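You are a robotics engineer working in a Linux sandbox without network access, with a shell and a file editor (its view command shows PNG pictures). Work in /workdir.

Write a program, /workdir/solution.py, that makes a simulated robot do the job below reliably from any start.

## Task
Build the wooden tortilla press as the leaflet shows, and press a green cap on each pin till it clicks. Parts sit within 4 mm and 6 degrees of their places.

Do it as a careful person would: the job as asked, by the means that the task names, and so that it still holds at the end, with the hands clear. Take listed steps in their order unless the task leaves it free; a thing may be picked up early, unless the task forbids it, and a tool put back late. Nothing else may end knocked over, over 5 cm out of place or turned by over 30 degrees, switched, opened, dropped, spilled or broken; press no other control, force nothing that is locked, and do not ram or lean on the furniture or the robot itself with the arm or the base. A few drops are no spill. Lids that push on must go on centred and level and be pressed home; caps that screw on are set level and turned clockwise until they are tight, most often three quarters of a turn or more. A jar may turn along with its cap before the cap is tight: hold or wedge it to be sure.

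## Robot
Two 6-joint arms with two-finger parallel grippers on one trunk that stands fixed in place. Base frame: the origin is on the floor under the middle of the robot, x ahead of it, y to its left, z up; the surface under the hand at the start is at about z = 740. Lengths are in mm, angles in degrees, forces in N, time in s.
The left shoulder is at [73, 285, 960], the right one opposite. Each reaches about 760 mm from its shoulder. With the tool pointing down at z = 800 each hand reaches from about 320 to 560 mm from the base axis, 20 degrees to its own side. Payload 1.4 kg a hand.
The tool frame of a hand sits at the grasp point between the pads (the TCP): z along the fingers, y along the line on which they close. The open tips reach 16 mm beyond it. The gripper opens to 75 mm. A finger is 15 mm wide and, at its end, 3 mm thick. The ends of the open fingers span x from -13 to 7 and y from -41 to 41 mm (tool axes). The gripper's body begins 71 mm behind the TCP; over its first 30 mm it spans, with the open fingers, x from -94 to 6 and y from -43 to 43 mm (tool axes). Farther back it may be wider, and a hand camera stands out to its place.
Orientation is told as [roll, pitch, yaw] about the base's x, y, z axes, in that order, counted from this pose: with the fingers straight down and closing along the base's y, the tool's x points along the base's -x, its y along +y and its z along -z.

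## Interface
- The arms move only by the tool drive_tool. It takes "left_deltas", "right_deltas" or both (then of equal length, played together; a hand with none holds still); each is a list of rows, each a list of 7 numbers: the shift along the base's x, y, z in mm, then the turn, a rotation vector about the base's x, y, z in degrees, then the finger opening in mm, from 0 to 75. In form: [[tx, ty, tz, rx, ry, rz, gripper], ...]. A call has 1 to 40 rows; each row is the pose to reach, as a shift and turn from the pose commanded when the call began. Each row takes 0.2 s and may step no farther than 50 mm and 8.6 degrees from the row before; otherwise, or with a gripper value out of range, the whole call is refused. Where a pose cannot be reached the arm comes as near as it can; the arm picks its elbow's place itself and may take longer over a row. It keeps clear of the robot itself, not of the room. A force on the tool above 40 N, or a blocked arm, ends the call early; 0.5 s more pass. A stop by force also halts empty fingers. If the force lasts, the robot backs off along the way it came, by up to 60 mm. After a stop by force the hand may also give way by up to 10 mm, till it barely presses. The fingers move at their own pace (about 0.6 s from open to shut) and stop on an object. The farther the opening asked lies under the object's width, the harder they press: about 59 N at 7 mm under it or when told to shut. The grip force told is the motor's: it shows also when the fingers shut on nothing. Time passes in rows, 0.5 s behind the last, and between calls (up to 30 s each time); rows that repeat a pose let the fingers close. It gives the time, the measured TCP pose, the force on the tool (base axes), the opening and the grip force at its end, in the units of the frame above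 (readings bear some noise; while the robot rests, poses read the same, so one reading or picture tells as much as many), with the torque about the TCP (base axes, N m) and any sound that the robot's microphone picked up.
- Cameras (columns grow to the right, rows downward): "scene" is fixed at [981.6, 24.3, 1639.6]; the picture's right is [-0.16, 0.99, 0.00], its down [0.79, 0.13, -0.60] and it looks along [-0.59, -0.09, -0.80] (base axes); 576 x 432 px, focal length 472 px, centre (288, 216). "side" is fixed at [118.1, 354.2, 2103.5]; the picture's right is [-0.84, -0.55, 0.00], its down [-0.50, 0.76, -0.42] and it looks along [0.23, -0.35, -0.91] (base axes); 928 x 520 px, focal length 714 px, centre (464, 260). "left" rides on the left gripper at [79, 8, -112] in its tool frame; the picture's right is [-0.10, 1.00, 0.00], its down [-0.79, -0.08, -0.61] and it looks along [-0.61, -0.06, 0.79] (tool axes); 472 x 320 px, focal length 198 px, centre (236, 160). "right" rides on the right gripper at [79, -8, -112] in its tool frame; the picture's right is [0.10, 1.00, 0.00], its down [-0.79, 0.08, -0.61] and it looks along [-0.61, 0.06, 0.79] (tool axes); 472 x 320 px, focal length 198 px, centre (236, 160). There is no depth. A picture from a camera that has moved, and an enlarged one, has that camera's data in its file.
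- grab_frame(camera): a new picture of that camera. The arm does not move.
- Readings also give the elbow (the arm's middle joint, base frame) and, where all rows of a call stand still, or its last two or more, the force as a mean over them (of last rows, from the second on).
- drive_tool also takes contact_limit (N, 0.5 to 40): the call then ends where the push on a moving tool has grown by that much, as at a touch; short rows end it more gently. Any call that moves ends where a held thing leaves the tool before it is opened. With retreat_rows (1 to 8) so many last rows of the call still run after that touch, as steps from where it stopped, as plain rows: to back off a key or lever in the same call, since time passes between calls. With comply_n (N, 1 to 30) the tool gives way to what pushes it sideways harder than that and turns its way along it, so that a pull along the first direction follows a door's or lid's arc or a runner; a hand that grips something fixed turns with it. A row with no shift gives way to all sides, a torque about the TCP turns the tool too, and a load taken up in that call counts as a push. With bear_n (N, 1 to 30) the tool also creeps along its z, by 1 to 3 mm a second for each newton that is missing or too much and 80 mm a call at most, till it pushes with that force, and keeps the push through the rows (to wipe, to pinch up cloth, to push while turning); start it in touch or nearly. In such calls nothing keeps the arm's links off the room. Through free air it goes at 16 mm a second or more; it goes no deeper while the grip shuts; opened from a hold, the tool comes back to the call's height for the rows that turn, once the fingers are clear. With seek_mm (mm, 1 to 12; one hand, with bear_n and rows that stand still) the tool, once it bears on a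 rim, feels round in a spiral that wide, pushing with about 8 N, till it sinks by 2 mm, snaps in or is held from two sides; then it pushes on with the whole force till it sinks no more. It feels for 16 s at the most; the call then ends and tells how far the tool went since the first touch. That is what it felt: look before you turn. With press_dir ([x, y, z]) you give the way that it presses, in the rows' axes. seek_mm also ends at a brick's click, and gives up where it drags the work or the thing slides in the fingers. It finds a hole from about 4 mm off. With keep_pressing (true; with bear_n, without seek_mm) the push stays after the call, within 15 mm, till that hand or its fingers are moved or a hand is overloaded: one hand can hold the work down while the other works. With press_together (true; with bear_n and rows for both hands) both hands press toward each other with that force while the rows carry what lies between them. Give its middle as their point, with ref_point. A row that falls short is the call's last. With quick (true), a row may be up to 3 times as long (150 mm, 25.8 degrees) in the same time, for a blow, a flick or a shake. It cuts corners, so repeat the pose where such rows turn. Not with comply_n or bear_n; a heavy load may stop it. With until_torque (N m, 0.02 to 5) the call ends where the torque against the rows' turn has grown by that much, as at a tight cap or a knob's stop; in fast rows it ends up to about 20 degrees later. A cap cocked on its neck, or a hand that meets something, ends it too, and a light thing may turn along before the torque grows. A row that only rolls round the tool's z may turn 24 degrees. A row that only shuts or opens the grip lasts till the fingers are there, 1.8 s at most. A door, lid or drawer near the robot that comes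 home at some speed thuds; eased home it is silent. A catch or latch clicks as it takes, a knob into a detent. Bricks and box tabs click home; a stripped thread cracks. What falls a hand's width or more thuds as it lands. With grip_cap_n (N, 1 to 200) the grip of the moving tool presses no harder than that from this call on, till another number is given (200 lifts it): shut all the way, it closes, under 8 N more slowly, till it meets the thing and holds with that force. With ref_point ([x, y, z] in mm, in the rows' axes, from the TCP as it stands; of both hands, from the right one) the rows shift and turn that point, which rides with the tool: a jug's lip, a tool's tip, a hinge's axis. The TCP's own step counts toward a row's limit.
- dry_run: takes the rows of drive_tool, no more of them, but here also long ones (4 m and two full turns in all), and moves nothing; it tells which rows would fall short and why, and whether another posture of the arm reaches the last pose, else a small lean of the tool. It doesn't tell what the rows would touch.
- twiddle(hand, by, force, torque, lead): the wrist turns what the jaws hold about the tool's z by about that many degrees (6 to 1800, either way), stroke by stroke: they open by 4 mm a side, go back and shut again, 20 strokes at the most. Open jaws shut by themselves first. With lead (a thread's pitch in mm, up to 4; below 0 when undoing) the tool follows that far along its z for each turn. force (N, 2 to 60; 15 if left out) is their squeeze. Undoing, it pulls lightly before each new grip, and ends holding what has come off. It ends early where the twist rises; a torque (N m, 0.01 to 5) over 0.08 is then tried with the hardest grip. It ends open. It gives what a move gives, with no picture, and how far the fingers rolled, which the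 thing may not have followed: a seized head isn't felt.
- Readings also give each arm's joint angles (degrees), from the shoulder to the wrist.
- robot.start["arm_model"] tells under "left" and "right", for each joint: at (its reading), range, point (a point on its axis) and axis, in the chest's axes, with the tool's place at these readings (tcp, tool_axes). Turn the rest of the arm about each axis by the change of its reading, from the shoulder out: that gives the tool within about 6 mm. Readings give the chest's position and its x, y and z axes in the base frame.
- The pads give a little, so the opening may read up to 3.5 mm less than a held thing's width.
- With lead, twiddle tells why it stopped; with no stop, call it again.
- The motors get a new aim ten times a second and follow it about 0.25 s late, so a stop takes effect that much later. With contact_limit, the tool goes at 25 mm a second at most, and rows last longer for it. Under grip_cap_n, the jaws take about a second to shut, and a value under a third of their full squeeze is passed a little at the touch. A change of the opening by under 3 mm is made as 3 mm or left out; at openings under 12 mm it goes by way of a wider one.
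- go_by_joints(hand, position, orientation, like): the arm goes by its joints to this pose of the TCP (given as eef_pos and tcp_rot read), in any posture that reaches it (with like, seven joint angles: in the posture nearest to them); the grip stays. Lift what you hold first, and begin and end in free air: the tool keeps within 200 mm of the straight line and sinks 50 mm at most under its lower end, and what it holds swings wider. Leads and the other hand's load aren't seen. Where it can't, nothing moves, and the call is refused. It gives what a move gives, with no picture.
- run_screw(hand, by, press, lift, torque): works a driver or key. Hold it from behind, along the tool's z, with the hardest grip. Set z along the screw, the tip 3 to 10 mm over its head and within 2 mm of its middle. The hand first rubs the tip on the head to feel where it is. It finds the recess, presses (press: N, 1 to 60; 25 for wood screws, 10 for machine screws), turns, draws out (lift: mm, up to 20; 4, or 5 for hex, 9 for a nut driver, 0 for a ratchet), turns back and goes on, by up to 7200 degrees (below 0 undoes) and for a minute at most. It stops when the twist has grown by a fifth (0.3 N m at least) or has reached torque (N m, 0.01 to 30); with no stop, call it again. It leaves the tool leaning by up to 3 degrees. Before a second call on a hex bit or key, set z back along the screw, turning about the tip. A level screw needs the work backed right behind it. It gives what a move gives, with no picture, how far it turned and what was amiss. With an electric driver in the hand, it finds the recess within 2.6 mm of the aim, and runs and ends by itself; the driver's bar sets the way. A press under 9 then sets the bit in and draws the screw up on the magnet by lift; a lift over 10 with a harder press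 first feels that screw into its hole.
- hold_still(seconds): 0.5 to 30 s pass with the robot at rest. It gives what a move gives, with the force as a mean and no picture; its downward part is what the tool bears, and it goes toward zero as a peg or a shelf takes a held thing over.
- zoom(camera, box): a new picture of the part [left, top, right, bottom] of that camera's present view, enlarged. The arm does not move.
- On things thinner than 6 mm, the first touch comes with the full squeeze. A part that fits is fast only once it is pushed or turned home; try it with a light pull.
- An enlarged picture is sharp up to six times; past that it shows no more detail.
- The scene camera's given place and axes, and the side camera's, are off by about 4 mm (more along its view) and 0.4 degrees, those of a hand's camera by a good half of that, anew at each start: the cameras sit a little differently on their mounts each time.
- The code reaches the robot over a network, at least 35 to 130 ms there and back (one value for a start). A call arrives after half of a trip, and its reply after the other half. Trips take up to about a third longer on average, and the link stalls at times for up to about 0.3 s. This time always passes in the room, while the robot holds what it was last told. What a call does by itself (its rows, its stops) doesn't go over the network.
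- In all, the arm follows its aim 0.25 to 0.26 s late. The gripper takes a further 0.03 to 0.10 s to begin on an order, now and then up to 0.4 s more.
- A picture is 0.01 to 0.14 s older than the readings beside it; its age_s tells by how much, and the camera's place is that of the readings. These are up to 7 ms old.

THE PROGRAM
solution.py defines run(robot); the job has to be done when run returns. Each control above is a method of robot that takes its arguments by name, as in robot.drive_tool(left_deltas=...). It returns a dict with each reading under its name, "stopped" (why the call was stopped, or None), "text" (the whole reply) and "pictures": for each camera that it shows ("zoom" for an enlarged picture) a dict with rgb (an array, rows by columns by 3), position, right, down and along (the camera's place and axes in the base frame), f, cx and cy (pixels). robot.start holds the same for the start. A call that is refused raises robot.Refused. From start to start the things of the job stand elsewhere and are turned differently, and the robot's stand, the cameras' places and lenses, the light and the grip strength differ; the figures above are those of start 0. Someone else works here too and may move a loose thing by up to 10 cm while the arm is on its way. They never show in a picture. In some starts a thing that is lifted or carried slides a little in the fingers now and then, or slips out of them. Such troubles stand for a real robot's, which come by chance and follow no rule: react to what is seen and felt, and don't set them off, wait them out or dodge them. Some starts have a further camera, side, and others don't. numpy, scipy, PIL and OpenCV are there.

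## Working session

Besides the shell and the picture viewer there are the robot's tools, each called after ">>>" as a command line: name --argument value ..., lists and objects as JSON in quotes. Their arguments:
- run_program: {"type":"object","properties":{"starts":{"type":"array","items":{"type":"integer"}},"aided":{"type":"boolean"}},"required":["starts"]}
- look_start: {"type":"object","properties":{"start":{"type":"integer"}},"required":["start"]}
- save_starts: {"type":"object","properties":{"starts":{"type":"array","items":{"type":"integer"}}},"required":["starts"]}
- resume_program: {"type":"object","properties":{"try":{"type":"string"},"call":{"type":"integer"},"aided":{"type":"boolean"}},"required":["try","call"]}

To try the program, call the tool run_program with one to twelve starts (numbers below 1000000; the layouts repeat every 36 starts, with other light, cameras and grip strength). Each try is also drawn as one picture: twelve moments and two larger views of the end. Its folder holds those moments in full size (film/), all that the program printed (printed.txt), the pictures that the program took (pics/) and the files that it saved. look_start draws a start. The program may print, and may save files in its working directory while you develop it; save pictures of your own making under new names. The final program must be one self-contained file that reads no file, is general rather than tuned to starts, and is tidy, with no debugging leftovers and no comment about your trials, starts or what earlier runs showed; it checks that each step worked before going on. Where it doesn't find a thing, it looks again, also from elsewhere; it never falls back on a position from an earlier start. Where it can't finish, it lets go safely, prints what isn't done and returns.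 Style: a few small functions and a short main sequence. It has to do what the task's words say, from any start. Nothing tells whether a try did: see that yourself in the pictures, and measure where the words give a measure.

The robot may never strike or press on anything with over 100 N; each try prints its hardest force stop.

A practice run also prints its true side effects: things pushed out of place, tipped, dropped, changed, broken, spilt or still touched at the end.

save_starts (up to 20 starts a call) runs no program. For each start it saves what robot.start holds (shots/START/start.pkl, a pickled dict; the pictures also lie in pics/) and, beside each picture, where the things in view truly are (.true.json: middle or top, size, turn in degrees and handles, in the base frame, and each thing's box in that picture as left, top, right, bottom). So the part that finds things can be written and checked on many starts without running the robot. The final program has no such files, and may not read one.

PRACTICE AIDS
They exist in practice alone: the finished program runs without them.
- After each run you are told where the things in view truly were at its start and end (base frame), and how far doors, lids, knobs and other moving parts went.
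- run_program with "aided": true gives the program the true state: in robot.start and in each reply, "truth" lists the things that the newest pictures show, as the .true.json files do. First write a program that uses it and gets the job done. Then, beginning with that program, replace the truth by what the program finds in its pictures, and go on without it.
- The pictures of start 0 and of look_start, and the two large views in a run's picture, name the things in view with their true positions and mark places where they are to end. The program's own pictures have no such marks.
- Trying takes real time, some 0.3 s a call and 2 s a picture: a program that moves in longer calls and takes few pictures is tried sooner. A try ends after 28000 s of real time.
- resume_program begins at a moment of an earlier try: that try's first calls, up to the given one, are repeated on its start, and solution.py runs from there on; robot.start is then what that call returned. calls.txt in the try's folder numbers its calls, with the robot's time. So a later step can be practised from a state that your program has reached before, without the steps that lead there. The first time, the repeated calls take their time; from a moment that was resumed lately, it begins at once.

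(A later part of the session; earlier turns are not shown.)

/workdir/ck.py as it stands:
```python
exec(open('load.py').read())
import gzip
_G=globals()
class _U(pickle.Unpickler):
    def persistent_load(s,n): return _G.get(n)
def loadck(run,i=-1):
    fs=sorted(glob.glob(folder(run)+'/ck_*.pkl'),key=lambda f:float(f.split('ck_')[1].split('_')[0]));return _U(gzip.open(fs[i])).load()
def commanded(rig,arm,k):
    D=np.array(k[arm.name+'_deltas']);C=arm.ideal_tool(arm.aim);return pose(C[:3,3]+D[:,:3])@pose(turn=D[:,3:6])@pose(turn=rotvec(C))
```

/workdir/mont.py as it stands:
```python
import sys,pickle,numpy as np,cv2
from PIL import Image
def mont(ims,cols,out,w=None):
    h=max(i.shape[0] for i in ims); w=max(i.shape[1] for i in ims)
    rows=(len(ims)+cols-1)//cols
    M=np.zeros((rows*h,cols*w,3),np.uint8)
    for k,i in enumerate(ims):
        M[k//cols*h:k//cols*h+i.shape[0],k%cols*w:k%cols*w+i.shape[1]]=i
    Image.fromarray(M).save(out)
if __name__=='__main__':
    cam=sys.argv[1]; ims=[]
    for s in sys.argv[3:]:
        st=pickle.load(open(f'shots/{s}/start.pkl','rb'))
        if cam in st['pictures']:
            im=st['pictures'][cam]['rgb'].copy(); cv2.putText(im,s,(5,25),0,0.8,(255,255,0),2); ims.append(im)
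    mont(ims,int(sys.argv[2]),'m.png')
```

View /workdir/runs/047_start79/film.png

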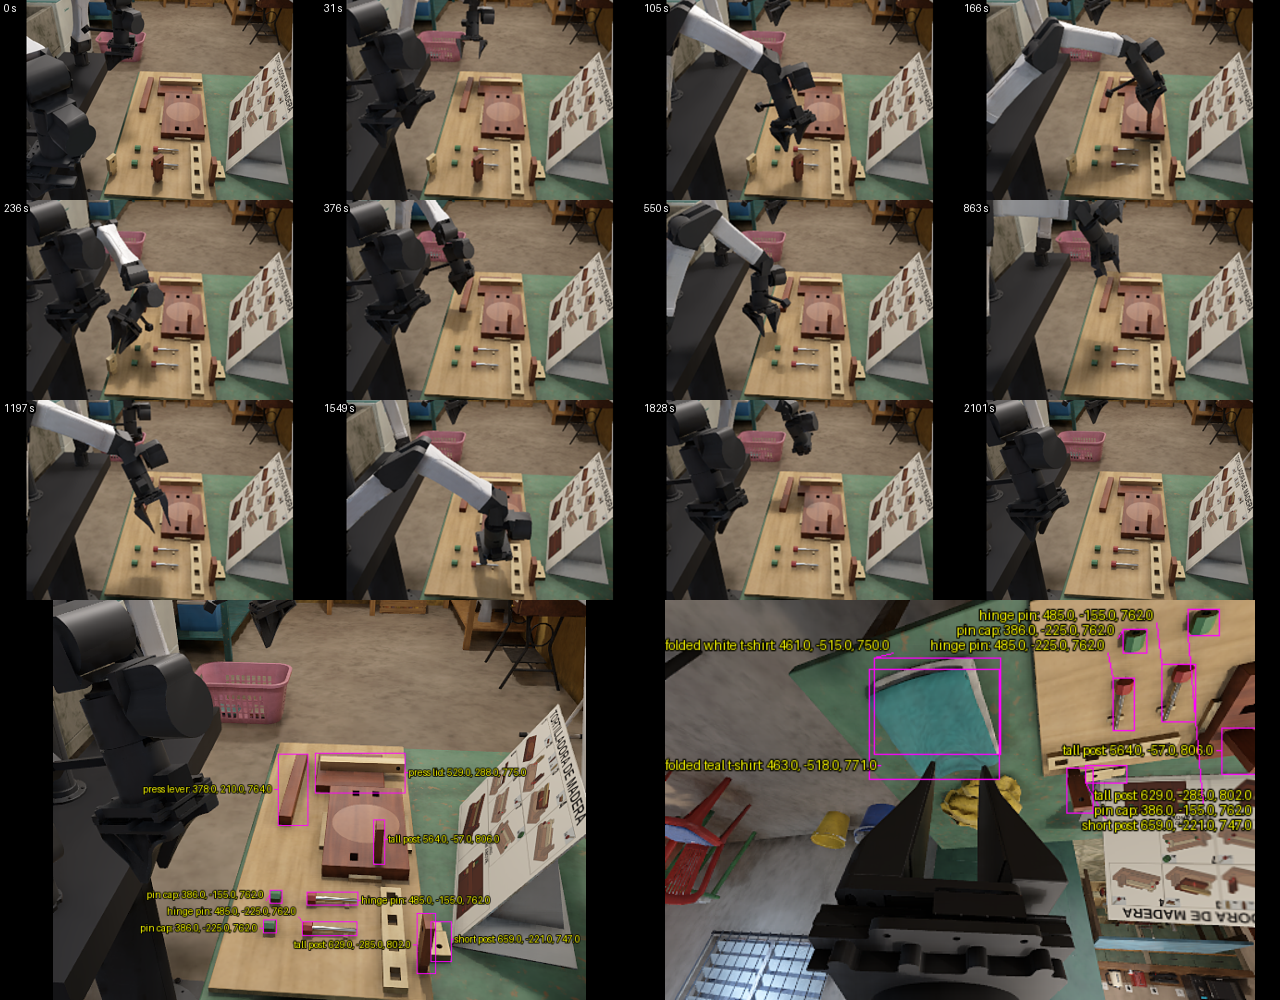

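```bash
cd /workdir && cat > nn.sh <<'E'
#!/bin/bash
# usage: nn.sh run from to  -> notes between call numbers (without the finder's long lines)
grep -E '^[0-9]+ ' runs/$1/notes.txt | grep -v -E '^[0-9]+ [a-z ]+ \[ ?-?0\. ' | awk -v a=$2 -v b=$3 '$1+0>=a && $1+0<=b' | sed -E 's/ +/ /g' | cut -c1-${4:-150}
E
sed -n 160,172p runs/047_start79/calls.txt | cut -c1-250; cat lib/l_handle.py; cat lib/f_motion.py
```

```text
160 222.0 s zoom
161 223.1 s hold_still
162 228.1 s drive_tool
163 235.9 s drive_tool
164 236.0 s grab_frame
165 236.1 s zoom
166 236.2 s zoom
167 239.1 s drive_tool
168 240.5 s drive_tool
169 242.1 s drive_tool
170 243.1 s drive_tool
171 244.5 s drive_tool
172 247.5 s drive_tool
# ---------------------------------------------------------------- handling

def slippage(arm):
    """How far the held part may have slid and swung between the fingers."""
    axes = np.kron(np.eye(2), arm.grasp()[:3, :3])
    return axes.T @ spread((2.5, 0.7, 2.5), (0.8, 4, 0.8)) @ axes


def pick(rig, move, way_out):
    arm, part = move.arm, move.part
    park(rig, rig.other(arm))
    arm.grip, rig.busy = opening(move.width, move.skew), part
    travel(rig, arm, arm.solve(skewed(part.T @ move.grip, move.skew) @ BACK))
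    confirm(rig, arm, part, spread(2.5, 2.5))
    tool = skewed(part.T @ move.grip, move.skew)
    glide(rig, arm, tool)
    settle(rig, arm, tool, HERE, (1.5, 1.2, 1.2, 1.5, 1.5, 1.5))
    note('  arrive', gap(tool, arm.tool))
    set_grip(rig, arm, 0)
    note('  width', arm.width)
    if abs(arm.width - move.width) > 4:
        raise Setback(f'the fingers missed the {part.name}')
    part.local = arm.tool @ inv(nudge(move.grip, gap(tool, arm.tool) * (1, 0, 1, 0, 1, 0)))
    part.attach(arm.camera)
    arm.held, part.cov = part, spread(1, 0.7)
    glide(rig, arm, moved(arm.tool, way_out), pace=7)
    confirm(rig, arm, part, slippage(arm) * (1 + abs(move.skew) / 10))


def release(rig, arm):
    """Lets the support take what the hand holds, opens the fingers and draws them back."""
    part, arm.held = arm.held, None
    rig.drive({arm: np.linspace(arm.aim, arm.q, 3)[1:]})
    if part:
        part.attach(None)
    tool = arm.tool
    if arm.grip == 0:
        set_grip(rig, arm, arm.width + SLACK * (arm.width > 3) + 0.1)
    glide(rig, arm, tool @ BACK)


def put_down(rig, arm, target):
    part = arm.held
    travel(rig, arm, arm.solve(moved(target, 25 * Z) @ inv(arm.grasp())))
    confirm(rig, arm, part, slippage(arm))
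    glide(rig, arm, moved(target, 3 * Z), arm.grasp())
    settle(rig, arm, moved(target, 3 * Z), arm.grasp(), (3, 3, 3, 1, 1, 1))
    glide(rig, arm, moved(part.T, (target[2, 3] - part.T[2, 3] - 1.5) * Z), arm.grasp(), pace=2)
    release(rig, arm)
    confirm(rig, arm, part, spread(2, 2))


def drag(rig, arm, post, tool, shift):
    """Draws a lying post along with a fingertip in its hole."""
    park(rig, rig.other(arm))
    arm.grip, rig.busy = 0.0, post
    travel(rig, arm, arm.solve(post.T @ tool @ BACK))
    confirm(rig, arm, post, spread(2.5, 2.5))
    hole = post.T @ tool @ PINCH
    glide(rig, arm, moved(hole, 4 * Z), PINCH)
    settle(rig, arm, moved(hole, 3 * Z), PINCH, [1.5] * 6)
    glide(rig, arm, hole, PINCH, -4 * Z, 1)
    glide(rig, arm, moved(hole, shift), PINCH, 1.6 * unit(shift) - 4 * Z, 3)
    post.local = moved(post.T, ((arm.tool @ PINCH - hole)[:3, 3]) * (1, 1, 0))
    glide(rig, arm, arm.tool @ BACK)
    confirm(rig, arm, post, spread(4, 8))


def bring(rig, job):
    """Takes a part to the job's place, changing the grip on the way where that is needed."""
    parts = job.candidates(rig)
    for _ in range(8):
        move = best_move(rig, parts, job)
        if move is None:
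            drag(rig, *best_drag(rig, [part for part in parts if 'post' in part.name and not rig.holder(part)], job))
            continue
        parts = [move.part]
        if not move.arm.held:
            pick(rig, move, job.lift(rig, move.part))
        elif move.final:
            return move
        else:
            put_down(rig, move.arm, move.target)
    raise Setback(f'no good grip on the {job.name}')


class Fitting:
    """A held part on its way into a job's place; its tip is the point that goes in first."""

    def __init__(self, rig, job, move):
        self.rig, self.arm, self.job = rig, move.arm, job
        self.turn = pose(turn=rotvec(inv(job.seat(rig)) @ move.target))
        self.way, self.long = rig.stage.T[:3, :3] @ job.way, move.part.shape.half.max() > 80
        self.within = np.r_[0.6 + 0.9 * np.abs(job.way), [0.45 if self.long else 1] * 3]

    def goal(self, left):
        return moved(self.job.seat(self.rig) @ self.turn @ pose(self.job.lead), -left * self.way)

    def tip(self):
        return self.arm.grasp() @ pose(self.job.lead)

    def offset(self):
        return (self.goal(0) - self.arm.tool @ self.tip())[:3, 3]

    def left(self):
        return self.offset() @ self.way

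    def hover(self):
        travel(self.rig, self.arm, self.arm.solve(self.goal(self.job.depth + 12) @ inv(self.tip())))

    def look(self, doubt):
        confirm(self.rig, self.arm, self.arm.held, doubt, self.goal(self.job.depth)[:3, 3], self.job.supports(self.rig))

    def advance(self, aside, force, end):
        """Goes on in short steps till the part is in or catches."""
        while (before := self.left()) > end:
            target = moved(self.goal(max(before - 7.5, -0.5 if self.long else -1.5)), aside)
            if before > self.job.depth - 1:
                creep(self.rig, self.arm, target, self.tip(), self.within, force)
            else:
                glide(self.rig, self.arm, target, self.tip(), force, 2)
            if self.long and before > self.job.depth - 6:
                self.look(slippage(self.arm) / 4)
            note('    step', gap(self.goal(0), self.arm.tool @ self.tip()))
            if before - self.left() < min(2, before - end) or norm(np.cross(self.offset(), self.way)) > 3.5:
                return

    def sideways(self):
        """How far a long part, which nothing guides lengthwise, is off its place."""
        if self.long:
            self.look(slippage(self.arm) / 4)
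        note('    sideways', self.offset())
        return self.long * abs(self.offset() @ self.rig.stage.T[:3, 1])

    def insert(self, end, tries):
        """Lines the part up and slides it in till that much is left; where it catches, backs off, looks and tries again."""
        rig, arm, left = self.rig, self.arm, self.job.depth
        self.look(slippage(arm))
        for stalls in range(tries):
            ahead = np.clip(left, 0, self.job.depth) + (4 if self.long else 2.7)
            glide(rig, arm, self.goal(ahead), self.tip(), pace=3)
            self.look(slippage(arm) / 9)
            aside = np.cross(self.way, RANDOM.normal(0, 0.2 * min(stalls, 5), 3)) * (left > 3.5)
            settle(rig, arm, moved(self.goal(ahead), aside), self.tip(), self.within)
            note('  lined up', gap(self.goal(0), arm.tool @ self.tip()), aside)
            self.advance(aside, self.way * min(stalls, 5) * (ahead < self.job.depth and not self.long), end)
            if (left := self.left()) < end + 1.5 and self.sideways() < 1.3 + 0.08 * stalls:
                return
        raise Setback(f'the {arm.held.name} does not go in')


# ---------------------------------------------------------------- moving

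PARKED = np.array([-25, -10, 100, 70, 90, 0.])
STILL, HERE = np.zeros(3), np.eye(4)
TRUNK = Shape([((-95, -440, 798), (157, 440, 855))] + [((20, y - 40, 855), (100, y + 40, 1000)) for y in (-300, 300)], pitch=999)


def clearance(movers, obstacles, most=30.0):
    """The least distance between the movers, at each of their many poses, and the obstacles."""
    least = np.full(len(movers[0].local), most)
    for mover in movers:
        skin, middle, half = mover.shape.skin, mover.shape.middle, mover.shape.half
        for body in obstacles:
            local = inv(body.T) @ mover.local
            centres, extents = carry(local, [middle])[:, 0], np.abs(local[:, :3, :3]) @ half
            for low, high in body.shape.boxes:
                near = np.maximum(low - centres - extents, centres - extents - high).max(1) < least
                if near.any():
                    points = np.float32(local[near, :3, :3]) @ np.float32(skin.T) + np.float32(local[near, :3, 3:])
                    apart = np.maximum(np.float32(low)[:, None] - points, points - np.float32(high)[:, None])
                    least[near] = np.minimum(least[near], apart.max(1).min(1))
    return least


def strain(q):
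    """How near postures are to the joints' limits and to a stretched elbow; infinite if too near."""
    room = np.nan_to_num(np.minimum(q - LOWER - (0, 0, 20, 0, 0, 0), UPPER - q))
    return np.where(room.min(-1) > 6, np.exp(np.minimum(6 - room, 0) / 10).sum(-1), np.inf)


def room_from_robot(arm, postures, width, load=()):
    """The room between the hand and the rest of the robot, as it truly is and as the robot itself reckons it."""
    hand, upper_arm, forearm, wrist, camera = arm.solids(np.vstack([postures, postures - arm.bend(postures)]), width)
    folded = [Body('', body.shape, inv(upper_arm.local) @ body.local) for body in (hand, camera)]
    trunk = Body('trunk', TRUNK, arm.true_stand() @ inv(arm.stand))
    room = np.minimum(clearance([hand, forearm, wrist, camera], [trunk], 45.0),
                      clearance(folded, [Body('', upper_arm.shape, HERE)], 45.0) + 4)
    room = (room.reshape(2, -1) - [[4], [11]]).min(0)
    return np.minimum(room, clearance(load, [trunk])) if load else room


def room_along(rig, arm, postures):
    width = max(arm.width, arm.grip)
    solids = arm.solids(postures, width)
    load = [Body('load', arm.held.shape, solids[0].local @ arm.grasp())] if arm.held else []
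    return np.minimum(clearance(solids + load, rig.obstacles(arm)), room_from_robot(arm, postures, width, load))


def route(rig, arm, goal):
    """Joint aims that take the arm to the goal, well clear of everything."""
    ends = np.array([arm.q, goal])
    end_room, end_tools = room_along(rig, arm, ends), arm.true_frames(ends)[-1]
    for attempt in range(500):
        size, chance, care = min(attempt, 60) ** 0.5, attempt > 3, 1 - attempt / 600
        above = arm.solve(moved(end_tools, size * (7 * Z + chance * RANDOM.normal(0, 3, (2, 3)))))
        vias = ends + size * (chance * RANDOM.normal(0, 2, (2, 6)) + (0, -7, 0, 5, 0, 0))
        stops = np.array([arm.q, above[0], *vias, above[1], goal])
        wanted = np.isfinite(strain(stops)) & (attempt > 0) & (RANDOM.random(6) > 0.3 * chance)
        legs = list(itertools.pairwise([arm.q, *stops[1:-1][wanted[1:-1]], goal]))
        path = np.array([q for leg in legs for q in steps(arm, *leg, 15, 4)])
        away = norm((arm.true_frames(path)[-1][:, None] - end_tools)[..., :3, 3], axis=-1)
        if (room_along(rig, arm, path) >= np.minimum((end_room - 3 + 0.15 * care * away).min(1), 25 * care)).all():
            return [q for leg in legs for q in steps(arm, *leg)]
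    raise Setback(f'no free way for the {arm.name} arm')


def travel(rig, arm, goal):
    """Goes round all obstacles to a posture, and eases into it."""
    if np.isnan(goal).any():
        raise Setback(f'out of the {arm.name} arm\'s reach')
    path = np.array([arm.q, *route(rig, arm, goal)])
    last = np.linspace(path[-2], goal, 11)[[5, 8, 9, 10]]
    play(rig, arm, np.vstack([path[1:-1], last]))
    if arm.adrift and not arm.held:
        rig.regain(arm)


def aims_for(arm, postures, force=STILL, tip=HERE):
    """Aims that make the joints pass through the postures in spite of friction and load."""
    ahead = postures[np.minimum(np.arange(len(postures)) + 1, len(postures) - 1)]
    behind = np.vstack([arm.q, arm.q, postures])[:len(postures)]
    lags = arm.lag(postures, np.clip((ahead - behind) / 0.12, -1, 1))
    return np.clip(postures + lags + arm.give(postures, force, tip), LOWER + 3, UPPER - 3)


def play(rig, arm, postures, force=STILL, tip=HERE):
    """Goes through the postures, and learns from the last stretch how far the joints trail."""
    if np.isnan(postures).any():
        raise Setback(f'out of the {arm.name} arm\'s reach')
    stretch = postures[-1] - np.vstack([arm.q, postures])[-6:][0]
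    rig.drive({arm: aims_for(arm, postures, force, tip)})
    arm.drags += 0.25 * np.clip(postures[-1] - arm.q, -0.6, 0.6) * (np.outer((-1, 1), stretch) > 2)


def glide(rig, arm, target, tip=HERE, force=STILL, pace=5.0):
    """Moves the tip (a frame riding on the tool) straight to the target, by about pace mm a row."""
    start = arm.tool @ tip
    way = gap(start, target)
    count = int(max(norm(way[:3]), 3 * norm(way[3:])) / pace) + 2
    shares = np.r_[0.02, np.arange(1, count) / (count - 0.6), 1]
    play(rig, arm, arm.solve(nudge(start, np.outer(shares, way)) @ inv(tip)), force, tip)


def creep(rig, arm, target, tip, within, force=STILL):
    """A short step toward the target, by those of the sticky joints that are likeliest to bring the tip within the bounds."""
    here, within = arm.tool @ tip, np.array(within)
    miss, slopes = gap(here, target) / within, arm.jacobian(arm.true_frames(arm.q), here) / within[:, None]
    used = grid(*[(0, 1)] * 6)[1:]
    changes = np.linalg.pinv(slopes * used[:, None]) @ miss * used
    scatter = used * JUMP * norm(slopes, axis=0) * np.where(changes * arm.lean < 0, 1.5, 1)
    change = changes[np.argmin(norm(miss - changes @ slopes.T, axis=1) ** 2 + norm(scatter, axis=1) ** 2)]
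    change = change / max(1, np.abs(change).max() / 6)
    way, rest = np.sign(change), arm.q + arm.give(arm.q, STILL, tip)
    lag = np.where(way * (arm.aim - rest - arm.lag(arm.q, way)) > 0, arm.aim - rest, arm.lag(arm.q, way))
    lag = np.clip(lag, arm.lag(arm.q, -1) - 0.6, arm.lag(arm.q, 1) + 0.6)
    aim = np.clip(arm.q + arm.give(arm.q, force, tip) + lag + change, LOWER + 3, UPPER - 3)
    rig.drive({arm: aim - np.outer((0.8, 0.5, 0.25, 0), change)})


def settle(rig, arm, target, tip, within):
    """Creeps up on the target till the tip is within the bounds."""
    for _ in range(7):
        if (np.abs(gap(arm.tool @ tip, target)) >= within).any():
            creep(rig, arm, target, tip, within)


def set_grip(rig, arm, opening):
    arm.grip = float(min(opening, 75))
    rig.drive({arm: [arm.aim] * 4})


def park(rig, arm):
    if norm(arm.q - PARKED) > 10:
        travel(rig, arm, PARKED)


def rise(rig, arm):
    if arm.tool[2, 3] < rig.stage.T[2, 3] + 200:
        travel(rig, arm, arm.q - (0, 20, 0, 0, 0, 0))
```

```bash
cd /workdir && cat pics.py logtools.py t31.py; python3 pics.py 047_start79 3 162 163 164 165 166 170 171
```

```text
import sys
from logtools import *
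from mont import mont
# usage: pics.py run cols call...   montage of the pictures of these calls
s,L=readlog(sys.argv[1]);ims=[]
for a in sys.argv[3:]:
    lo,hi=(a.split('-')*2)[:2]
    for i in range(int(lo),int(hi)+1):
        r=L[i-1][2]
        for k,p in ({} if isinstance(r,str) else r.get('pictures') or {}).items():
            im=cv2.imread(p['file'])[...,::-1];im=cv2.resize(im,(400,int(400*im.shape[0]/im.shape[1]))).copy();cv2.putText(im,f'{i} {L[i-1][1].get("camera")}',(4,18),0,.6,(255,255,0),2);ims.append(im)
mont(ims,int(sys.argv[2]),'m.png')
import pickle,cv2,glob,os,numpy as np
def folder(run): return (glob.glob(f'runs/{run}') or sorted(glob.glob(f'runs/{run}*')))[-1]
def _unpack(d):
    d=dict(d)
    if d.get('pictures'): d['pictures']={k:dict(p,rgb=cv2.imread(p['file'])[...,::-1].copy()) for k,p in d['pictures'].items()}
    return d
def readlog(run):
    D=folder(run);f=open(D+'/log.pkl','rb');start=pickle.load(f);L=[]
    while True:
        try: n,k,r=pickle.load(f)
        except (EOFError,pickle.UnpicklingError): break
        L.append((n,k,r))
    files=sorted(glob.glob(D+'/pics/*.png'),key=lambda f:-int(os.path.basename(f).split('_')[0]))
    first=[f for f in files if os.path.basename(f).startswith('000')];files=[f for f in files if f not in first]
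    for k,p in (start.get('pictures') or {}).items(): p['file']=f'{D}/pics/000_{k}.png'
    for n,k,r in L:
        if not isinstance(r,str):
            for k,p in (r.get('pictures') or {}).items(): p['file']=files.pop() if files else None
    return _unpack(start),L
class EndOfLog(BaseException): pass
class Replay:
    replaying=True
    class Refused(Exception): pass
    def __init__(s,run,upto=None): s.start,s.L=readlog(run);s.i=0;s.run=run;s.upto=upto or len(s.L)
    def __getattr__(s,n):
        def call(**k):
            if s.i>=s.upto: raise EndOfLog(s.i)
            m,kk,r=s.L[s.i];s.i+=1
            if m!=n or kk.get('camera')!=k.get('camera'): raise EndOfLog(f'diverged at {s.i}: {m} vs {n}')
            if isinstance(r,str): raise s.Refused(r)
            return _unpack(r)
        return call
class Loose(Replay):
    """Follows the log's looks, whatever the program does between them."""
    rig=None;last=None
    def drive_tool(s,**k):
        if s.i>=s.upto: raise EndOfLog(s.i)
        if s.L[s.i][0]=='drive_tool': s.last=s.L[s.i][2];s.i+=1
        return dict(s.last,pictures={})
    def grab_frame(s,camera):
        while s.L[s.i][0]!='grab_frame':
            if s.L[s.i][0]=='drive_tool': s.last=s.L[s.i][2];s.rig.take(s.last)
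            s.i+=1
        if s.i>=s.upto or s.L[s.i][1]['camera']!=camera: raise EndOfLog(f'diverged {s.i}')
        s.i+=1;return _unpack(s.L[s.i-1][2])
exec(open('ck.py').read())
run=sys.argv[1];S,L=readlog(run);names=sys.argv[4].split(',');last=None
for i in range(int(sys.argv[2]),int(sys.argv[3]),int(sys.argv[5]) if len(sys.argv)>5 else 1):
    r=L[i-1][2]
    if isinstance(r,str) or not r.get('truth'): continue
    th=r['truth'];th=th['things'] if isinstance(th,dict) else th
    s=' | '.join(f"{t['name'][-5:]} {t['centre']} y{t['yaw']} t{t['tilt']}" for t in th if any(n in t['name'] for n in names))
    if s!=last and s: print(i,s)
    last=s or last
```

View /workdir/m.png

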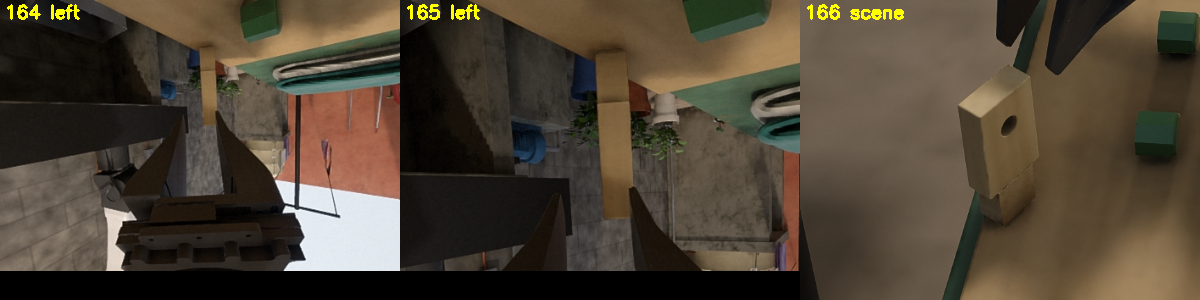

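```bash
cd /workdir && cat lib/j_plan.py lib/b2_parts.py; cat lib/d_arm.py lib/e_rig.py
```

```text
# ---------------------------------------------------------------- planning

BACK = pose(-45 * Z)  # where the tool stands before it takes hold and after it lets go
LIFT = 45 * Z
HARDEST_PUSH = 28
SLACK = 13  # by which the fingers open wider than what they take
# tool poses that point away from the shoulder, with a corner of the fingertips at the origin
POKES = spin(Z, np.array([0, 0, 180])) @ spin(Y, np.array([142, 134, 212])) @ pose([(-7, 0, -16), (-7, 0, -16), (7, 0, -16)])


@dataclasses.dataclass
class Move:
    """A part is taken with a grip and brought to a pose, which is its seat or a place to change hands.

    With a skew the hand comes turned by that angle, and the closing fingers swing the part round.
    """
    cost: float
    part: Part
    arm: Arm
    grip: np.ndarray
    width: float
    skew: float
    target: np.ndarray
    final: bool


def swung(poses, centres, angle):
    """The pose(s) turned about the vertical through the centre(s)."""
    return pose(centres) @ spin(Z, angle) @ pose(-centres) @ poses


def skewed(tools, angle):
    return swung(tools, (tools @ PINCH)[..., :3, 3], angle)


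def opening(width, skew=0):
    return float(min(75, width + SLACK + 0.85 * abs(skew)))


def reach_costs(rig, tools, floors, ways_out):
    """For each pose of a part, each arm and each grip: how hard it is to hold it there, to come and to go."""
    corners = np.vstack([grid(*box.T) for box in gripper_shape(40).boxes])
    possible = (tools[..., 2, :3] @ corners.T).min(-1) + tools[..., 2, 3] > floors[:, None]
    costs = np.full((len(tools), 2, tools.shape[1]), np.inf)
    for side, arm in enumerate(rig.arms):
        stages = tools, tools @ BACK, moved(tools, ways_out[:, None])
        costs[:, side][possible] = sum(strain(arm.solve(T[possible])) for T in stages) / 2
    return costs


def push_costs(arm, tools, point, force):
    """How far the soft joints must aim beyond each tool pose to push with the force at the point; infinite if too far."""
    q, costs = arm.solve(tools), np.full(tools.shape[:-2], np.inf)
    reached = np.isfinite(strain(q))
    if reached.any():
        aims = q[reached] + arm.give(q[reached], force, inv(tools[reached]) @ pose(point))
        possible = np.minimum(aims - LOWER - (0, 0, 15, 0, 0, 0), UPPER - aims).min(-1) > 3
        costs[reached] = np.where(possible, norm((arm.ideal_tool(aims) - tools[reached])[:, :3, 3], axis=1) / 50, np.inf)
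    return costs


def crowding(rig, arm, part, tool, width, way_out, skew=0):
    """A cost that rises as the room for the arm runs out when it holds the part with the tool at that pose."""
    things = [thing for thing in rig.things() if thing is not part]
    shut = arm.solve(moved(tool, np.outer((0, 0.2, 0.5, 1), way_out))), width
    wide = arm.solve(np.array([tool, tool @ pose(-20 * Z), tool @ BACK])), opening(width, skew)
    room = min(min(clearance(arm.solids(*way), things).min(),
                   room_from_robot(arm, *way).min() / 2 + (1.5 if arm.held is part else -0.5)) for way in (shut, wide))
    if skew:
        room = min(room, clearance(arm.solids(*wide), [part]).min() - 1)
        if not lies_free(rig, part, swung(part.T, (tool @ PINCH)[:3, 3], skew)):
            return np.inf
    return 1.5 / (room + 1) if room > -0.3 else np.inf


def hindrance(rig, job, arm, tool, width):
    """A cost for a hand that waits before the job's place where it cannot see its fingertips, or bars the other arm."""
    hit = first_hit((tool @ arm.mount)[:3, 3], (tool @ PINCH)[None, :3, 3], [part for part in rig.parts if part.fitted], -4)
    room = clearance(job.helpers, arm.solids(arm.solve(tool), width), 27.0).max() if job.helpers else 27
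    return 6 * (hit[0] < 1) + 2 * (27 - room)


def lies_free(rig, part, T):
    return not sunk(part.shape, T, [rig.stage] + [other for other in rig.placed() if other is not part], 3)


def resting_places(rig, part, turns, count):
    """Poses in which the part can be put down on the board or the bed, clear of the rest."""
    holder, draw = rig.holder(part), np.random.default_rng(rig.setbacks)
    upside = -holder.grasp()[2, :3] if holder else part.T[2, :3]
    rests = [max(rest @ turns, key=lambda T: T[2, :3] @ upside) for rest in part.rests]
    places = carry(rig.stage.T, draw.uniform((-190, -370, 0), (70, 370, 0), (4000, 3)))
    places[:, 2] = floor_under(places, [rig.stage])
    poses = pose(places, np.outer(draw.uniform(0, 360, 4000), Z)) @ draw.choice(rests, 4000)
    feet = carry(poses, part.shape.middle + part.shape.half * grid(*[(-0.7, 0.7)] * 3))
    poses = poses[(np.abs(floor_under(feet.reshape(-1, 3), [rig.stage]).reshape(-1, 8) - places[:, 2:]) < 1).all(1)]
    poses = poses[clearance([Body('', part.shape, moved(poses, 6 * Z))], [rig.stage]) > 5]
    return poses[clearance([Body('', part.shape, poses)], [p for p in rig.placed() if p is not part]) > 12][:count]


def cheapest_chain(costs, seats):
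    """The cheapest list of (pose, arm, grip) from the first pose to a seat, by way of the other poses."""
    onward = np.where(seats, 0, np.inf)
    for _ in range(3):
        carried = (costs + onward[:, None, None]).min(0)
        onward = np.where(seats, 0, 3 + (costs + carried).min((1, 2)))
        onward[0] = np.inf
    carried, chain, at = (costs + onward[:, None, None]).min(0), [], 0
    while not seats[at] and np.isfinite((costs[at] + carried).min()) and len(chain) < 8:
        side, grip = np.unravel_index((costs[at] + carried).argmin(), carried.shape)
        chain += [(at, side, grip), (at := (costs[:, side, grip] + onward).argmin(), side, grip)]
    return chain if seats[at] else []


def plan(rig, part, job, stopovers, skew):
    """The first move of the cheapest way to bring the part to its seat, with so many places to change hands at."""
    holder, seats = rig.holder(part), job.seats(rig)
    grips, widths = part.grips, part.widths
    extras = part.costs + np.random.default_rng(rig.setbacks).uniform(0, 0.4 * rig.setbacks, len(grips))
    if holder:
        grips, widths, extras = np.r_[grips, [inv(holder.grasp()) @ pose(-2.5 * Z)]], np.r_[widths, holder.width], np.r_[extras, 0]
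    poses = np.concatenate([[part.T], seats, resting_places(rig, part, job.turns, stopovers)])
    is_seat = np.isin(np.arange(len(poses)) - 1, range(len(seats)))
    tools, floors = poses[:, None] @ grips, floor_under(poses[:, :3, 3], [rig.stage] + rig.furniture)
    ways_out = np.where(is_seat[:, None], job.way_out(rig, poses), LIFT)
    tools[0], floors[0], ways_out[0] = skewed(tools[0], skew), -np.inf, job.lift(rig, part)
    costs, checked = reach_costs(rig, tools, floors, ways_out) + extras / 2 + 0.5, set()
    costs[is_seat] += job.left(rig, seats)[:, None, None] / 7
    if job.name == 'cap':
        side = int(job.place[1] < 0)
        costs[is_seat, side] += push_costs(rig.arms[side], tools[is_seat], seats[0, :3, 3], HARDEST_PUSH * job.way)
        costs[is_seat, 1 - side] = np.inf
    if holder:
        checked.add(start := (0, rig.arms.index(holder), len(grips) - 1))
        costs[0], costs[start] = np.inf, 0
    while len(checked) < 800 and (chain := cheapest_chain(costs, is_seat)):
        if checked.issuperset(chain):
            at, side, grip = chain[1]
            cost = sum(costs[link] + 1.5 for link in chain) + abs(skew) / 8
            note('plan', part.name, cost, skew, [(int(a), int(s), int(g)) for a, s, g in chain], len(checked))
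            return Move(cost, part, rig.arms[side], grips[grip], widths[grip], skew, poses[at], is_seat[at])
        for at, side, grip in set(chain) - checked:
            costs[at, side, grip] += crowding(rig, rig.arms[side], part, tools[at, grip], widths[grip], ways_out[at],
                                              skew * (at == 0)) - 0.5
            if is_seat[at] and np.isfinite(costs[at, side, grip]):
                costs[at, side, grip] += hindrance(rig, job, rig.arms[side], moved(tools[at, grip], ways_out[at]), widths[grip])
        checked.update(chain)
    return None


def best_move(rig, parts, job):
    """The cheapest first move for any of the parts: direct if that is easy, with a skew if nothing else will do."""
    for stopovers, skews in ((0, [0]), (300, [0]), (300, [-15, 15, -25, 25]), (300, [-35, 35, -43, 43])):
        moves = [move for part in parts for skew in skews if (move := plan(rig, part, job, stopovers, skew))]
        best = min(moves, key=lambda move: move.cost, default=None)
        if best and (stopovers or best.cost < 7 + 2 * abs(job.way[0])):
            return best
    return None


def best_drag(rig, posts, job):
    """For posts that no grip can take: the arm, the post, the tool's pose in its hole, and the shift that helps most."""
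    offers = []
    for arm, post, heading, length in itertools.product(rig.arms, posts, np.arange(0, 360, 30), (30, 50)):
        start, shift = post.T, length * spin(Z, heading)[:3, 0]
        hole = carry(start, post.shape.hole)[0] + 7 * Z
        x, y, _ = hole - arm.stand[:3, 3]
        tools = pose(hole, np.arctan2(y, x) / RAD * Z) @ POKES
        tools = [T for T in tools if np.isfinite(strain(arm.solve(np.array([T, moved(T, shift), T @ BACK])))).all()
                 and crowding(rig, arm, post, T, 0, shift) < np.inf]
        if tools and abs(start[2, 0]) > 0.8 and lies_free(rig, post, moved(start, shift)):
            post.local = moved(start, shift)
            move = best_move(rig, [post], job)
            offers.append((-move.cost if move else RANDOM.random() - 99, arm, post, inv(start) @ tools[0], shift))
            post.local = start
    if not offers:
        raise Setback(f'no way to take the {job.name}')
    return best_of(offers)[1:]


# ---------------------------------------------------------------- the parts

LIGHT, DARK = ((0.18, 0.12), (-0.34, 0.15)), ((0.42, 0.16), (-0.25, 0.2))
RED, GREEN, WHITE = ((0.78, 0.18), (-0.09, 0.11)), ((-0.34, 0.09), (-0.36, 0.1)), ((0.07, 0.12), (-0.1, 0.12))
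PINCH = pose((-3, 0, 8))  # the pads' middle in the tool's frame


class Part(Body):
    """A loose thing, with its hue, the ways it can rest and be gripped, and its weight in N."""

    def __init__(self, name, shape, hue, rests, grips=(), weight=0):
        super().__init__(name, shape)
        self.hue, self.weight = hue, weight
        self.hunches, self.unsure, self.fitted = [], False, False
        self.grips, self.widths, self.costs = (np.array([grip[k] for grip in grips]) for k in range(3))
        radius = norm(shape.skin, axis=1).max()
        self.grain, self.guesses = 4 if radius < 200 else 8, 40 if radius < 60 else 12
        self.yaw_step = min(20, 2.2 * self.grain / radius / RAD)
        self.slides = pose(np.outer((-0.4, -0.2, 0.2, 0.4), shape.half * (shape.half == shape.half.max())))
        self.rests = grounded(shape, pose(turn=rests))
        leans = [spin(axis, angle) @ T for T in self.rests for axis in (X, Y) for angle in (-25, 25)]
        self.leans = grounded(shape, np.array(leans))


def grounded(shape, poses):
    return moved(poses, -carry(poses, shape.skin)[..., 2].min(-1)[:, None] * Z)


def grips(closing, down, width, points, tilts, reach, cost=0.0):
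    """Tool poses in a part's frame whose fingers reach that far down past a point, with their widths and costs.

    A positive tilt leans the hand toward its camera.
    """
    ends, found = gripper_shape(0).skin[gripper_shape(0).skin[:, 2] > -1], []
    for sign, point, tilt in itertools.product((1, -1), points, tilts):
        axes = np.array([np.cross(sign * closing, down), sign * closing, down]).T
        T = pose(point, rotvec(axes)) @ spin(Y, -tilt) @ inv(PINCH)
        T = moved(T, (reach - ((carry(T, ends) - point) @ down).max()) * down)
        found.append((T, width, cost + ((tilt - 10) / 60) ** 2))
    return found


def all_round(ways, axis, step):
    return [(S @ T, *rest) for S in spin(axis, np.arange(0, 360, step)) for T, *rest in ways]


def make_post(name, height, hue):
    top, spots = [height / 2 * Z], np.outer((height / 2 - 18, 0, 20 - height / 2), Z)
    ways = grips(X, -Z, 14, top, range(-60, 61, 10), 26) + grips(Y, -Z, 32, top, range(-60, 61, 10), 26)
    flat = grips(X, Y, 14, spots, range(-30, 46, 15), 12)
    for roll, reach in ((0, 5), (-10, 2), (10, 2)):
        down, across, _ = spin(Z, roll)[:3, :3].T
        flat += grips(across, down, 32, spots, (-30, -15, 0, 15, 25, 35, 45), reach, abs(roll) / 7)
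    rests = [0 * X, 180 * X, 90 * X, -90 * X, 90 * Y, -90 * Y]
    return Part(name, post_shape(height), hue, rests, ways + all_round(flat, Z, 180), height / 350)


def make_lid():
    ways = grips(X, -Z, 28, [(0, y, 35) for y in (4, -12, 20)], range(-30, 51, 10), 10)
    return Part('lid', lid_shape(), DARK, [0 * X], ways, 4.0)


def make_lever():
    ways = grips(X, -Z, 28, np.outer((0, -30, 30), Y), range(-30, 51, 10), 8)
    return Part('lever', lever_shape(), DARK, [0 * X, 90 * Y], all_round(ways, Y, 180), 1.3)


def make_pin():
    ways = grips(Y, -Z, 20, [-39 * X], range(-10, 51, 10), 7.5)
    return Part('pin', pin_shape(), RED, [0 * X], all_round(ways, X, 45), 0.35)


def make_cap():
    ways = grips(Y, -Z, 20, [3 * X, 8 * X], range(-45, 46, 15), 7.5)
    return Part('cap', cap_shape(), GREEN, [0 * X, 90 * Y, -90 * Y], all_round(ways, X, 45), 0.1)


def make_leaflet():
    return Part('leaflet', leaflet_shape(), WHITE, [-60 * Y])


def make_parts():
    posts = [make_post(*kind) for kind in [('tall post', 99.8, DARK)] * 2 + [('short post', 74.6, LIGHT)] * 2]
    return [make_leaflet(), make_lid(), make_lever(), make_pin(), make_pin(), make_cap(), make_cap(), *posts]


# ---------------------------------------------------------------- the arms

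LOWER = np.array([-148, -88, 2, -88, 2, -118.])
UPPER = np.array([173, 118, 175, 88, 178, 118.])
FRICTION = np.array([0.28, 0.45, 0.3, 0.65, 0.68, 0.5])  # degrees by which a joint trails its aim
LOAD_FRICTION = np.array([0, 0.085, 0.07, 0.15, 0.15, 0])  # and by how many more for each N m
JUMP = np.array([0.06, 0.15, 0.25, 0.18, 0.15, 0.18])  # degrees by which a sticking joint misses a short step
STIFFNESS = np.array([80, 80, 80, 10, 10, 10]) * 1000 * RAD  # N mm for each degree
WRIST_TO_TOOL = pose((44, 0, 166.3))
LINK_SHAPES = {1: Shape([((-45, -50, -40), (45, 50, 305))], pitch=40), 2: Shape([((-100, -45, -35), (35, 45, 280))], pitch=40),
               3: Shape([((-70, -38, 35), (70, 38, 108)), ((-35, -45, -35), (35, 45, 40))], pitch=25),
               6: Shape([((-14, -14, -126), (78, 14, -108)), ((74, -21, -134), (100, 21, -103))])}
OFFSET, DRIFT, SAG, PLAY, BASE, MOUNT = (slice(k, k + 6) for k in range(0, 36, 6))
DOUBTS = np.r_[1, 1, 1, 3, 3, 3, [0.08] * 6, 0.1, 0.2, 0.2, 0.5, 0.5, 0.5, [0.08] * 6,
               10, 10, 5, 0.7, 0.7, 0.7, 2.5, 2.5, 2.5, 0.3, 0.3, 0.3]


@functools.cache
def gripper_shape(width):
    boxes = [((-96, -52, -86), (9, 52, -58)), ((-92, -30, -140), (-14, 30, -86))]
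    for back, front in itertools.pairwise((-58, -46, -37, -28, -20, -12, -6, 0, 5, 10, 13, 16)):
        heel = np.interp(back, (-51, -37, -22, 0, 16), (-93, -55, -40, -20, -7))
        thickness = np.interp(back, (-55, 0, 16), (27, 7, 3))
        boxes += [((heel, y, back), (7, y + thickness, front)) for y in (width / 2, -width / 2 - thickness)]
    return Shape(boxes)


def weight_torques(q):
    """Roughly what the arm's own weight asks of each joint, in N m."""
    upper, fore, hand = np.moveaxis(np.cumsum(q[..., 1:4], -1) * RAD, -1, 0)
    side = (q[..., 4] - 90) * RAD
    wrist = (1.07 + 0.55 * np.cos(side)) * np.sin(hand)
    elbow = wrist + 4.9 * np.sin(fore) - 1.4 * np.cos(fore)
    return np.stack([0 * side, elbow + 8.5 * np.sin(upper), elbow, wrist, 0.55 * np.cos(hand) * np.sin(side), 0 * side], -1)


def picture_pose(picture):
    axes = np.array([picture['right'], picture['down'], picture['along']]).T
    return pose(picture['position'], rotvec(axes))


def leverage(T, frame, shift=np.zeros(3), turn=np.zeros(3)):
    """How the pose T moves, in its own axes, when a frame that carries it shifts and turns in that frame's axes."""
    D = inv(T) @ frame
    shift, turn = D[:3, :3] @ shift, D[:3, :3] @ turn
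    return np.r_[shift + np.cross(D[:3, 3], turn) * RAD, turn]


class Arm:
    """One arm: its kinematics, and a running estimate of how far it truly is from what its motors read."""

    def __init__(self, name, start):
        self.name, self.sign = name, 1 if name == 'right' else -1
        self.stand = pose((60, -300 * self.sign, 960))
        self.axes = (self.sign * Z, Y, Y, Y, self.sign * X, self.sign * Z)
        self.errors, self.cov = np.zeros(36), np.diag(DOUBTS ** 2)
        self.mount = inv(self.told_pose(start)) @ picture_pose(start['pictures'][name])
        self.camera = Body(name)
        self.q = np.delete(start[name + '_joint angles'], 2)
        self.lean, self.drags, self.grip, self.held = np.zeros(6), np.zeros((2, 6)), 75.0, None
        self.read(start)
        self.aim, self.adrift = self.q, False

    def told_pose(self, reply):
        T = pose(reply[self.name + '_eef_pos'])
        T[:3, :3] = Rotation.from_euler('xyz', reply[self.name + '_tcp_rot'], degrees=True).as_matrix() * (-1, 1, -1)
        return T

    def frames(self, q, stand):
        """The frames of the six joints and of the tool."""
        shifts = ((0, 0, 0), (20, 0, 0), (0, 0, 264), (-60, 0, 245), (0, 0, 74), (0, 0, 0))
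        angles = np.moveaxis(q - (0, 0, 0, 0, 90, 0), -1, 0)
        steps = [pose(shift, np.multiply.outer(angle, axis)) for shift, angle, axis in zip(shifts, angles, self.axes)]
        return list(itertools.accumulate([stand, *steps, WRIST_TO_TOOL], np.matmul))[1:]

    def ideal_tool(self, q):
        return self.frames(q, self.stand)[-1]

    def bend(self, q):
        """True joint angles less the read ones."""
        e = self.errors
        return e[OFFSET] + e[DRIFT] + e[SAG] * weight_torques(q) + e[PLAY] * self.lean

    def true_stand(self):
        return nudge(self.stand, self.errors[BASE])

    def true_frames(self, q):
        return self.frames(q + self.bend(q), self.true_stand())

    def jacobian(self, frames, T):
        return np.array([leverage(T, frame, turn=axis) for frame, axis in zip(frames, self.axes)]).T

    def solve(self, T):
        """Joint readings at which the tool truly stands at the pose(s) T; NaN where it cannot."""
        W = inv(self.true_stand()) @ T @ inv(WRIST_TO_TOOL)
        x, y, z = np.moveaxis(W[..., :3, 3], -1, 0)
        swing = np.arctan2(y, x)
        M = spin(Z, -swing / RAD) @ W
        pitch = np.arctan2(M[..., 0, 2], M[..., 2, 2]) % (2 * np.pi)
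        out, up, forearm = np.hypot(x, y) - 20 - 74 * np.sin(pitch), z - 74 * np.cos(pitch), np.hypot(60, 245)
        cosine = (out ** 2 + up ** 2 - 264 ** 2 - forearm ** 2) / (2 * 264 * forearm)
        fold = np.arccos(np.clip(cosine, -1, 1))
        shoulder = np.arctan2(out, up) - np.arctan2(forearm * np.sin(fold), 264 + forearm * cosine)
        elbow = fold + np.arctan2(60, 245)
        q = np.stack([self.sign * swing, shoulder, elbow, pitch - shoulder - elbow,
                      np.pi / 2 - self.sign * np.arcsin(np.clip(M[..., 1, 2], -1, 1)),
                      self.sign * np.arctan2(M[..., 1, 0], M[..., 1, 1])], -1) / RAD
        return np.where(np.abs(cosine)[..., None] < 1, q - self.bend(q), np.nan)

    def read(self, reply):
        """Takes in a reply's readings; the tool's read pose refines the rounded joint angles."""
        q = np.delete(reply[self.name + '_joint angles'], 2)
        frames = self.frames(q, self.stand)
        rows = np.vstack([np.eye(6), self.jacobian(frames, frames[-1]) * np.repeat([[0.4], [1]], 3, 0)])
        miss = gap(frames[-1], self.told_pose(reply)) * np.repeat([0.4, 1], 3)
        q = q + np.linalg.lstsq(rows, np.r_[np.zeros(6), miss], rcond=None)[0]
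        keep = np.ones(36)
        keep[DRIFT] = np.exp(-norm(q - self.q) / 25)
        self.errors, self.cov = self.errors * keep, self.cov * np.outer(keep, keep) + np.diag(DOUBTS ** 2 * (1 - keep ** 2))
        self.lean = np.where(np.abs(q - self.q) > 0.15, np.sign(q - self.q), self.lean)
        self.q, self.width = q, reply[self.name + '_width']
        self.told = reply[self.name + '_eef_pos'], reply[self.name + '_tcp_rot']
        self.predict()

    def predict(self):
        frames = self.true_frames(self.q)
        self.tool = frames[-1]
        self.expected = self.camera.local = nudge(self.tool @ self.mount, self.errors[MOUNT])
        J, stand = self.jacobian(frames, self.expected), self.true_stand()
        base = np.array([leverage(self.expected, stand, unit6[:3], unit6[3:]) for unit6 in np.eye(6)]).T
        self.slopes = np.hstack([J, J, J * weight_torques(self.q), J * self.lean, base, np.eye(6)])
        self.camera.cov = self.slopes @ self.cov @ self.slopes.T + spread(0.1, 0.02)

    def learn(self):
        """Passes what the pictures told of the camera's pose on to the estimate of the errors."""
        before = self.slopes @ self.cov @ self.slopes.T + spread(0.1, 0.02)
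        gain = self.cov @ self.slopes.T @ inv(before)
        self.errors = self.errors + gain @ gap(self.expected, self.camera.local)
        self.cov = self.cov - gain @ (before - self.camera.cov) @ gain.T
        self.predict()

    def solids(self, q=None, width=None):
        """The gripper and the links, at one posture or at many."""
        frames = self.true_frames(self.q if q is None else q)
        hand = Body(self.name, gripper_shape(round(self.width if width is None else width)), frames[-1])
        return [hand] + [Body(self.name, shape, frames[k]) for k, shape in LINK_SHAPES.items()]

    def lag(self, q, way):
        """By how much the joints trail their aims when they go that way, from -1 to 1."""
        learnt = self.drags[0] * (1 - way) / 2 + self.drags[1] * (1 + way) / 2
        return way * (FRICTION + LOAD_FRICTION * np.abs(weight_torques(q))) + learnt

    def give(self, q, force, tip):
        """How far beyond q the soft joints must aim to push with a force at the tip, and to bear the load."""
        frames = self.true_frames(q)
        loads = [(force, frames[-1] @ tip)]
        if self.held:
            loads.append((self.held.weight * Z, frames[-1] @ self.grasp()))
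        torques = sum(np.stack([np.sum(np.cross(T[..., :3, 3] - frame[..., :3, 3], push) * (frame[..., :3, :3] @ axis), -1)
                                for frame, axis in zip(frames, self.axes)], -1) for push, T in loads)
        return torques / STIFFNESS

    def grasp(self):
        """The held part's pose in the tool's frame."""
        return inv(self.tool) @ self.held.T


# ---------------------------------------------------------------- driving and looking

class Rig:
    """The robot with its two arms, its fixed cameras, and the things that it knows of."""

    def __init__(self, robot):
        self.robot, self.heard, self.setbacks, self.busy = robot, [], 0, None
        self.left, self.right = self.arms = [Arm(name, robot.start) for name in ('left', 'right')]
        self.lenses = robot.start['pictures']
        self.fixed = [Body(name, None, picture_pose(picture), spread(4, 0.4))
                      for name, picture in self.lenses.items() if name not in ('left', 'right')]
        self.stage, self.parts = Part('stage', stage_shape(), DARK, [0 * X]), make_parts()
        self.furniture, self.keep_out, self.table, self.laundry = [], [], None, None

    def other(self, arm):
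        return self.left if arm is self.right else self.right

    def holder(self, part):
        return next((arm for arm in self.arms if arm.held is part), None)

    def placed(self):
        return [part for part in self.parts if part.local is not None]

    def things(self):
        return self.furniture + self.keep_out + [self.stage] + self.placed()

    def obstacles(self, arm):
        return [thing for thing in self.things() if thing is not arm.held] + self.other(arm).solids()

    def clicked(self):
        return any('snap' in line or 'click' in line for line in self.heard)

    def hear(self, reply):
        self.heard += [line for line in reply['text'].splitlines() if line.startswith('heard')]
        if 'heard' in reply['text']: note('TEXT', [l for l in reply['text'].splitlines() if 'heard' in l])
        return reply

    def take(self, reply):
        for arm in self.arms:
            arm.read(reply)
        return self.hear(reply)

    def drive(self, paths, **options):
        """Plays lists of joint aims, one for each arm that is to move."""
        length = max(map(len, paths.values()))
        paths = {arm: np.array([arm.aim, *path] + [path[-1]] * (length - len(path))) for arm, path in paths.items()}
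        splits = np.ceil(np.max([stride(arm, path, 46, 8) for arm, path in paths.items()], 0) + 1e-6)
        marks = np.concatenate([k + np.arange(1, n + 1) / n for k, n in enumerate(splits)])
        for first in range(0, len(marks), 40):
            rows = {}
            for arm, path in paths.items():
                aims = np.array([np.interp(marks[first:first + 40], range(length + 1), joint) for joint in path.T]).T
                start, poses = arm.ideal_tool(arm.aim), arm.ideal_tool(aims)
                rows[arm.name + '_deltas'] = np.c_[poses[:, :3, 3] - start[:3, 3], rotvec(poses @ inv(start)),
                                                   np.full(len(aims), arm.grip)].tolist()
                arm.aim = aims[-1]
            reply = self.take(self.robot.drive_tool(**rows, **options))
            if reply['stopped'] or 'out of reach' in reply['text']:
                note('STOPPED', reply['stopped'], [line for line in reply['text'].split('\n') if not line.startswith(('left_', 'right_', 'chest'))])
                for arm in self.arms if reply['stopped'] else paths:
                    arm.aim, arm.adrift = arm.q, arm in paths
                for arm in paths:
                    self.regain(arm)
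                raise Setback(reply['stopped'] or 'a move fell short')

    def regain(self, arm):
        """A call that ends early leaves the arm's aim in doubt; makes it aim at where it is, if the robot agrees."""
        with contextlib.suppress(self.robot.Refused):
            aim, (position, orientation) = arm.q, arm.told
            self.take(self.robot.go_by_joints(hand=arm.name, position=list(position), orientation=list(orientation)))
            arm.aim, arm.adrift = aim, False

    def blockers(self, camera):
        return [body for arm in self.arms for body in arm.solids()[:1 if arm.camera is camera else None]]

    def snap(self, camera, point=None, span=None):
        """A view from the camera; with a span, enlarged to show about that many mm around the point."""
        blockers = self.blockers(camera)
        if span is None:
            return View(self.hear(self.robot.grab_frame(camera=camera.name))['pictures'][camera.name], camera, blockers)
        whole = View(self.lenses[camera.name], camera)
        (pixel,), (depth,) = whole.project(point[None])
        half = whole.size / 2 * np.clip(span * whole.f / depth / whole.size[1], 1 / 6, 1)
        pixel = np.clip(pixel, half, whole.size - half)
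        box = np.round(np.r_[pixel - half, pixel + half]).tolist()
        return View(self.hear(self.robot.zoom(camera=camera.name, box=box))['pictures']['zoom'], camera, blockers)


def stride(arm, postures, shift, turn):
    """How many times that shift or turn the tool moves from each posture to the next."""
    poses = arm.ideal_tool(postures)
    moves = gap(poses[:-1], poses[1:])
    return np.maximum(norm(moves[:, :3], axis=1) / shift, norm(moves[:, 3:], axis=1) / turn)


def steps(arm, start, end, shift=35, turn=7):
    """Postures from start to end, at most that many mm and degrees apart."""
    count = int(8 * stride(arm, np.linspace(start, end, 9), shift, turn).max()) + 1
    return list(np.linspace(start, end, count + 1)[1:])
```

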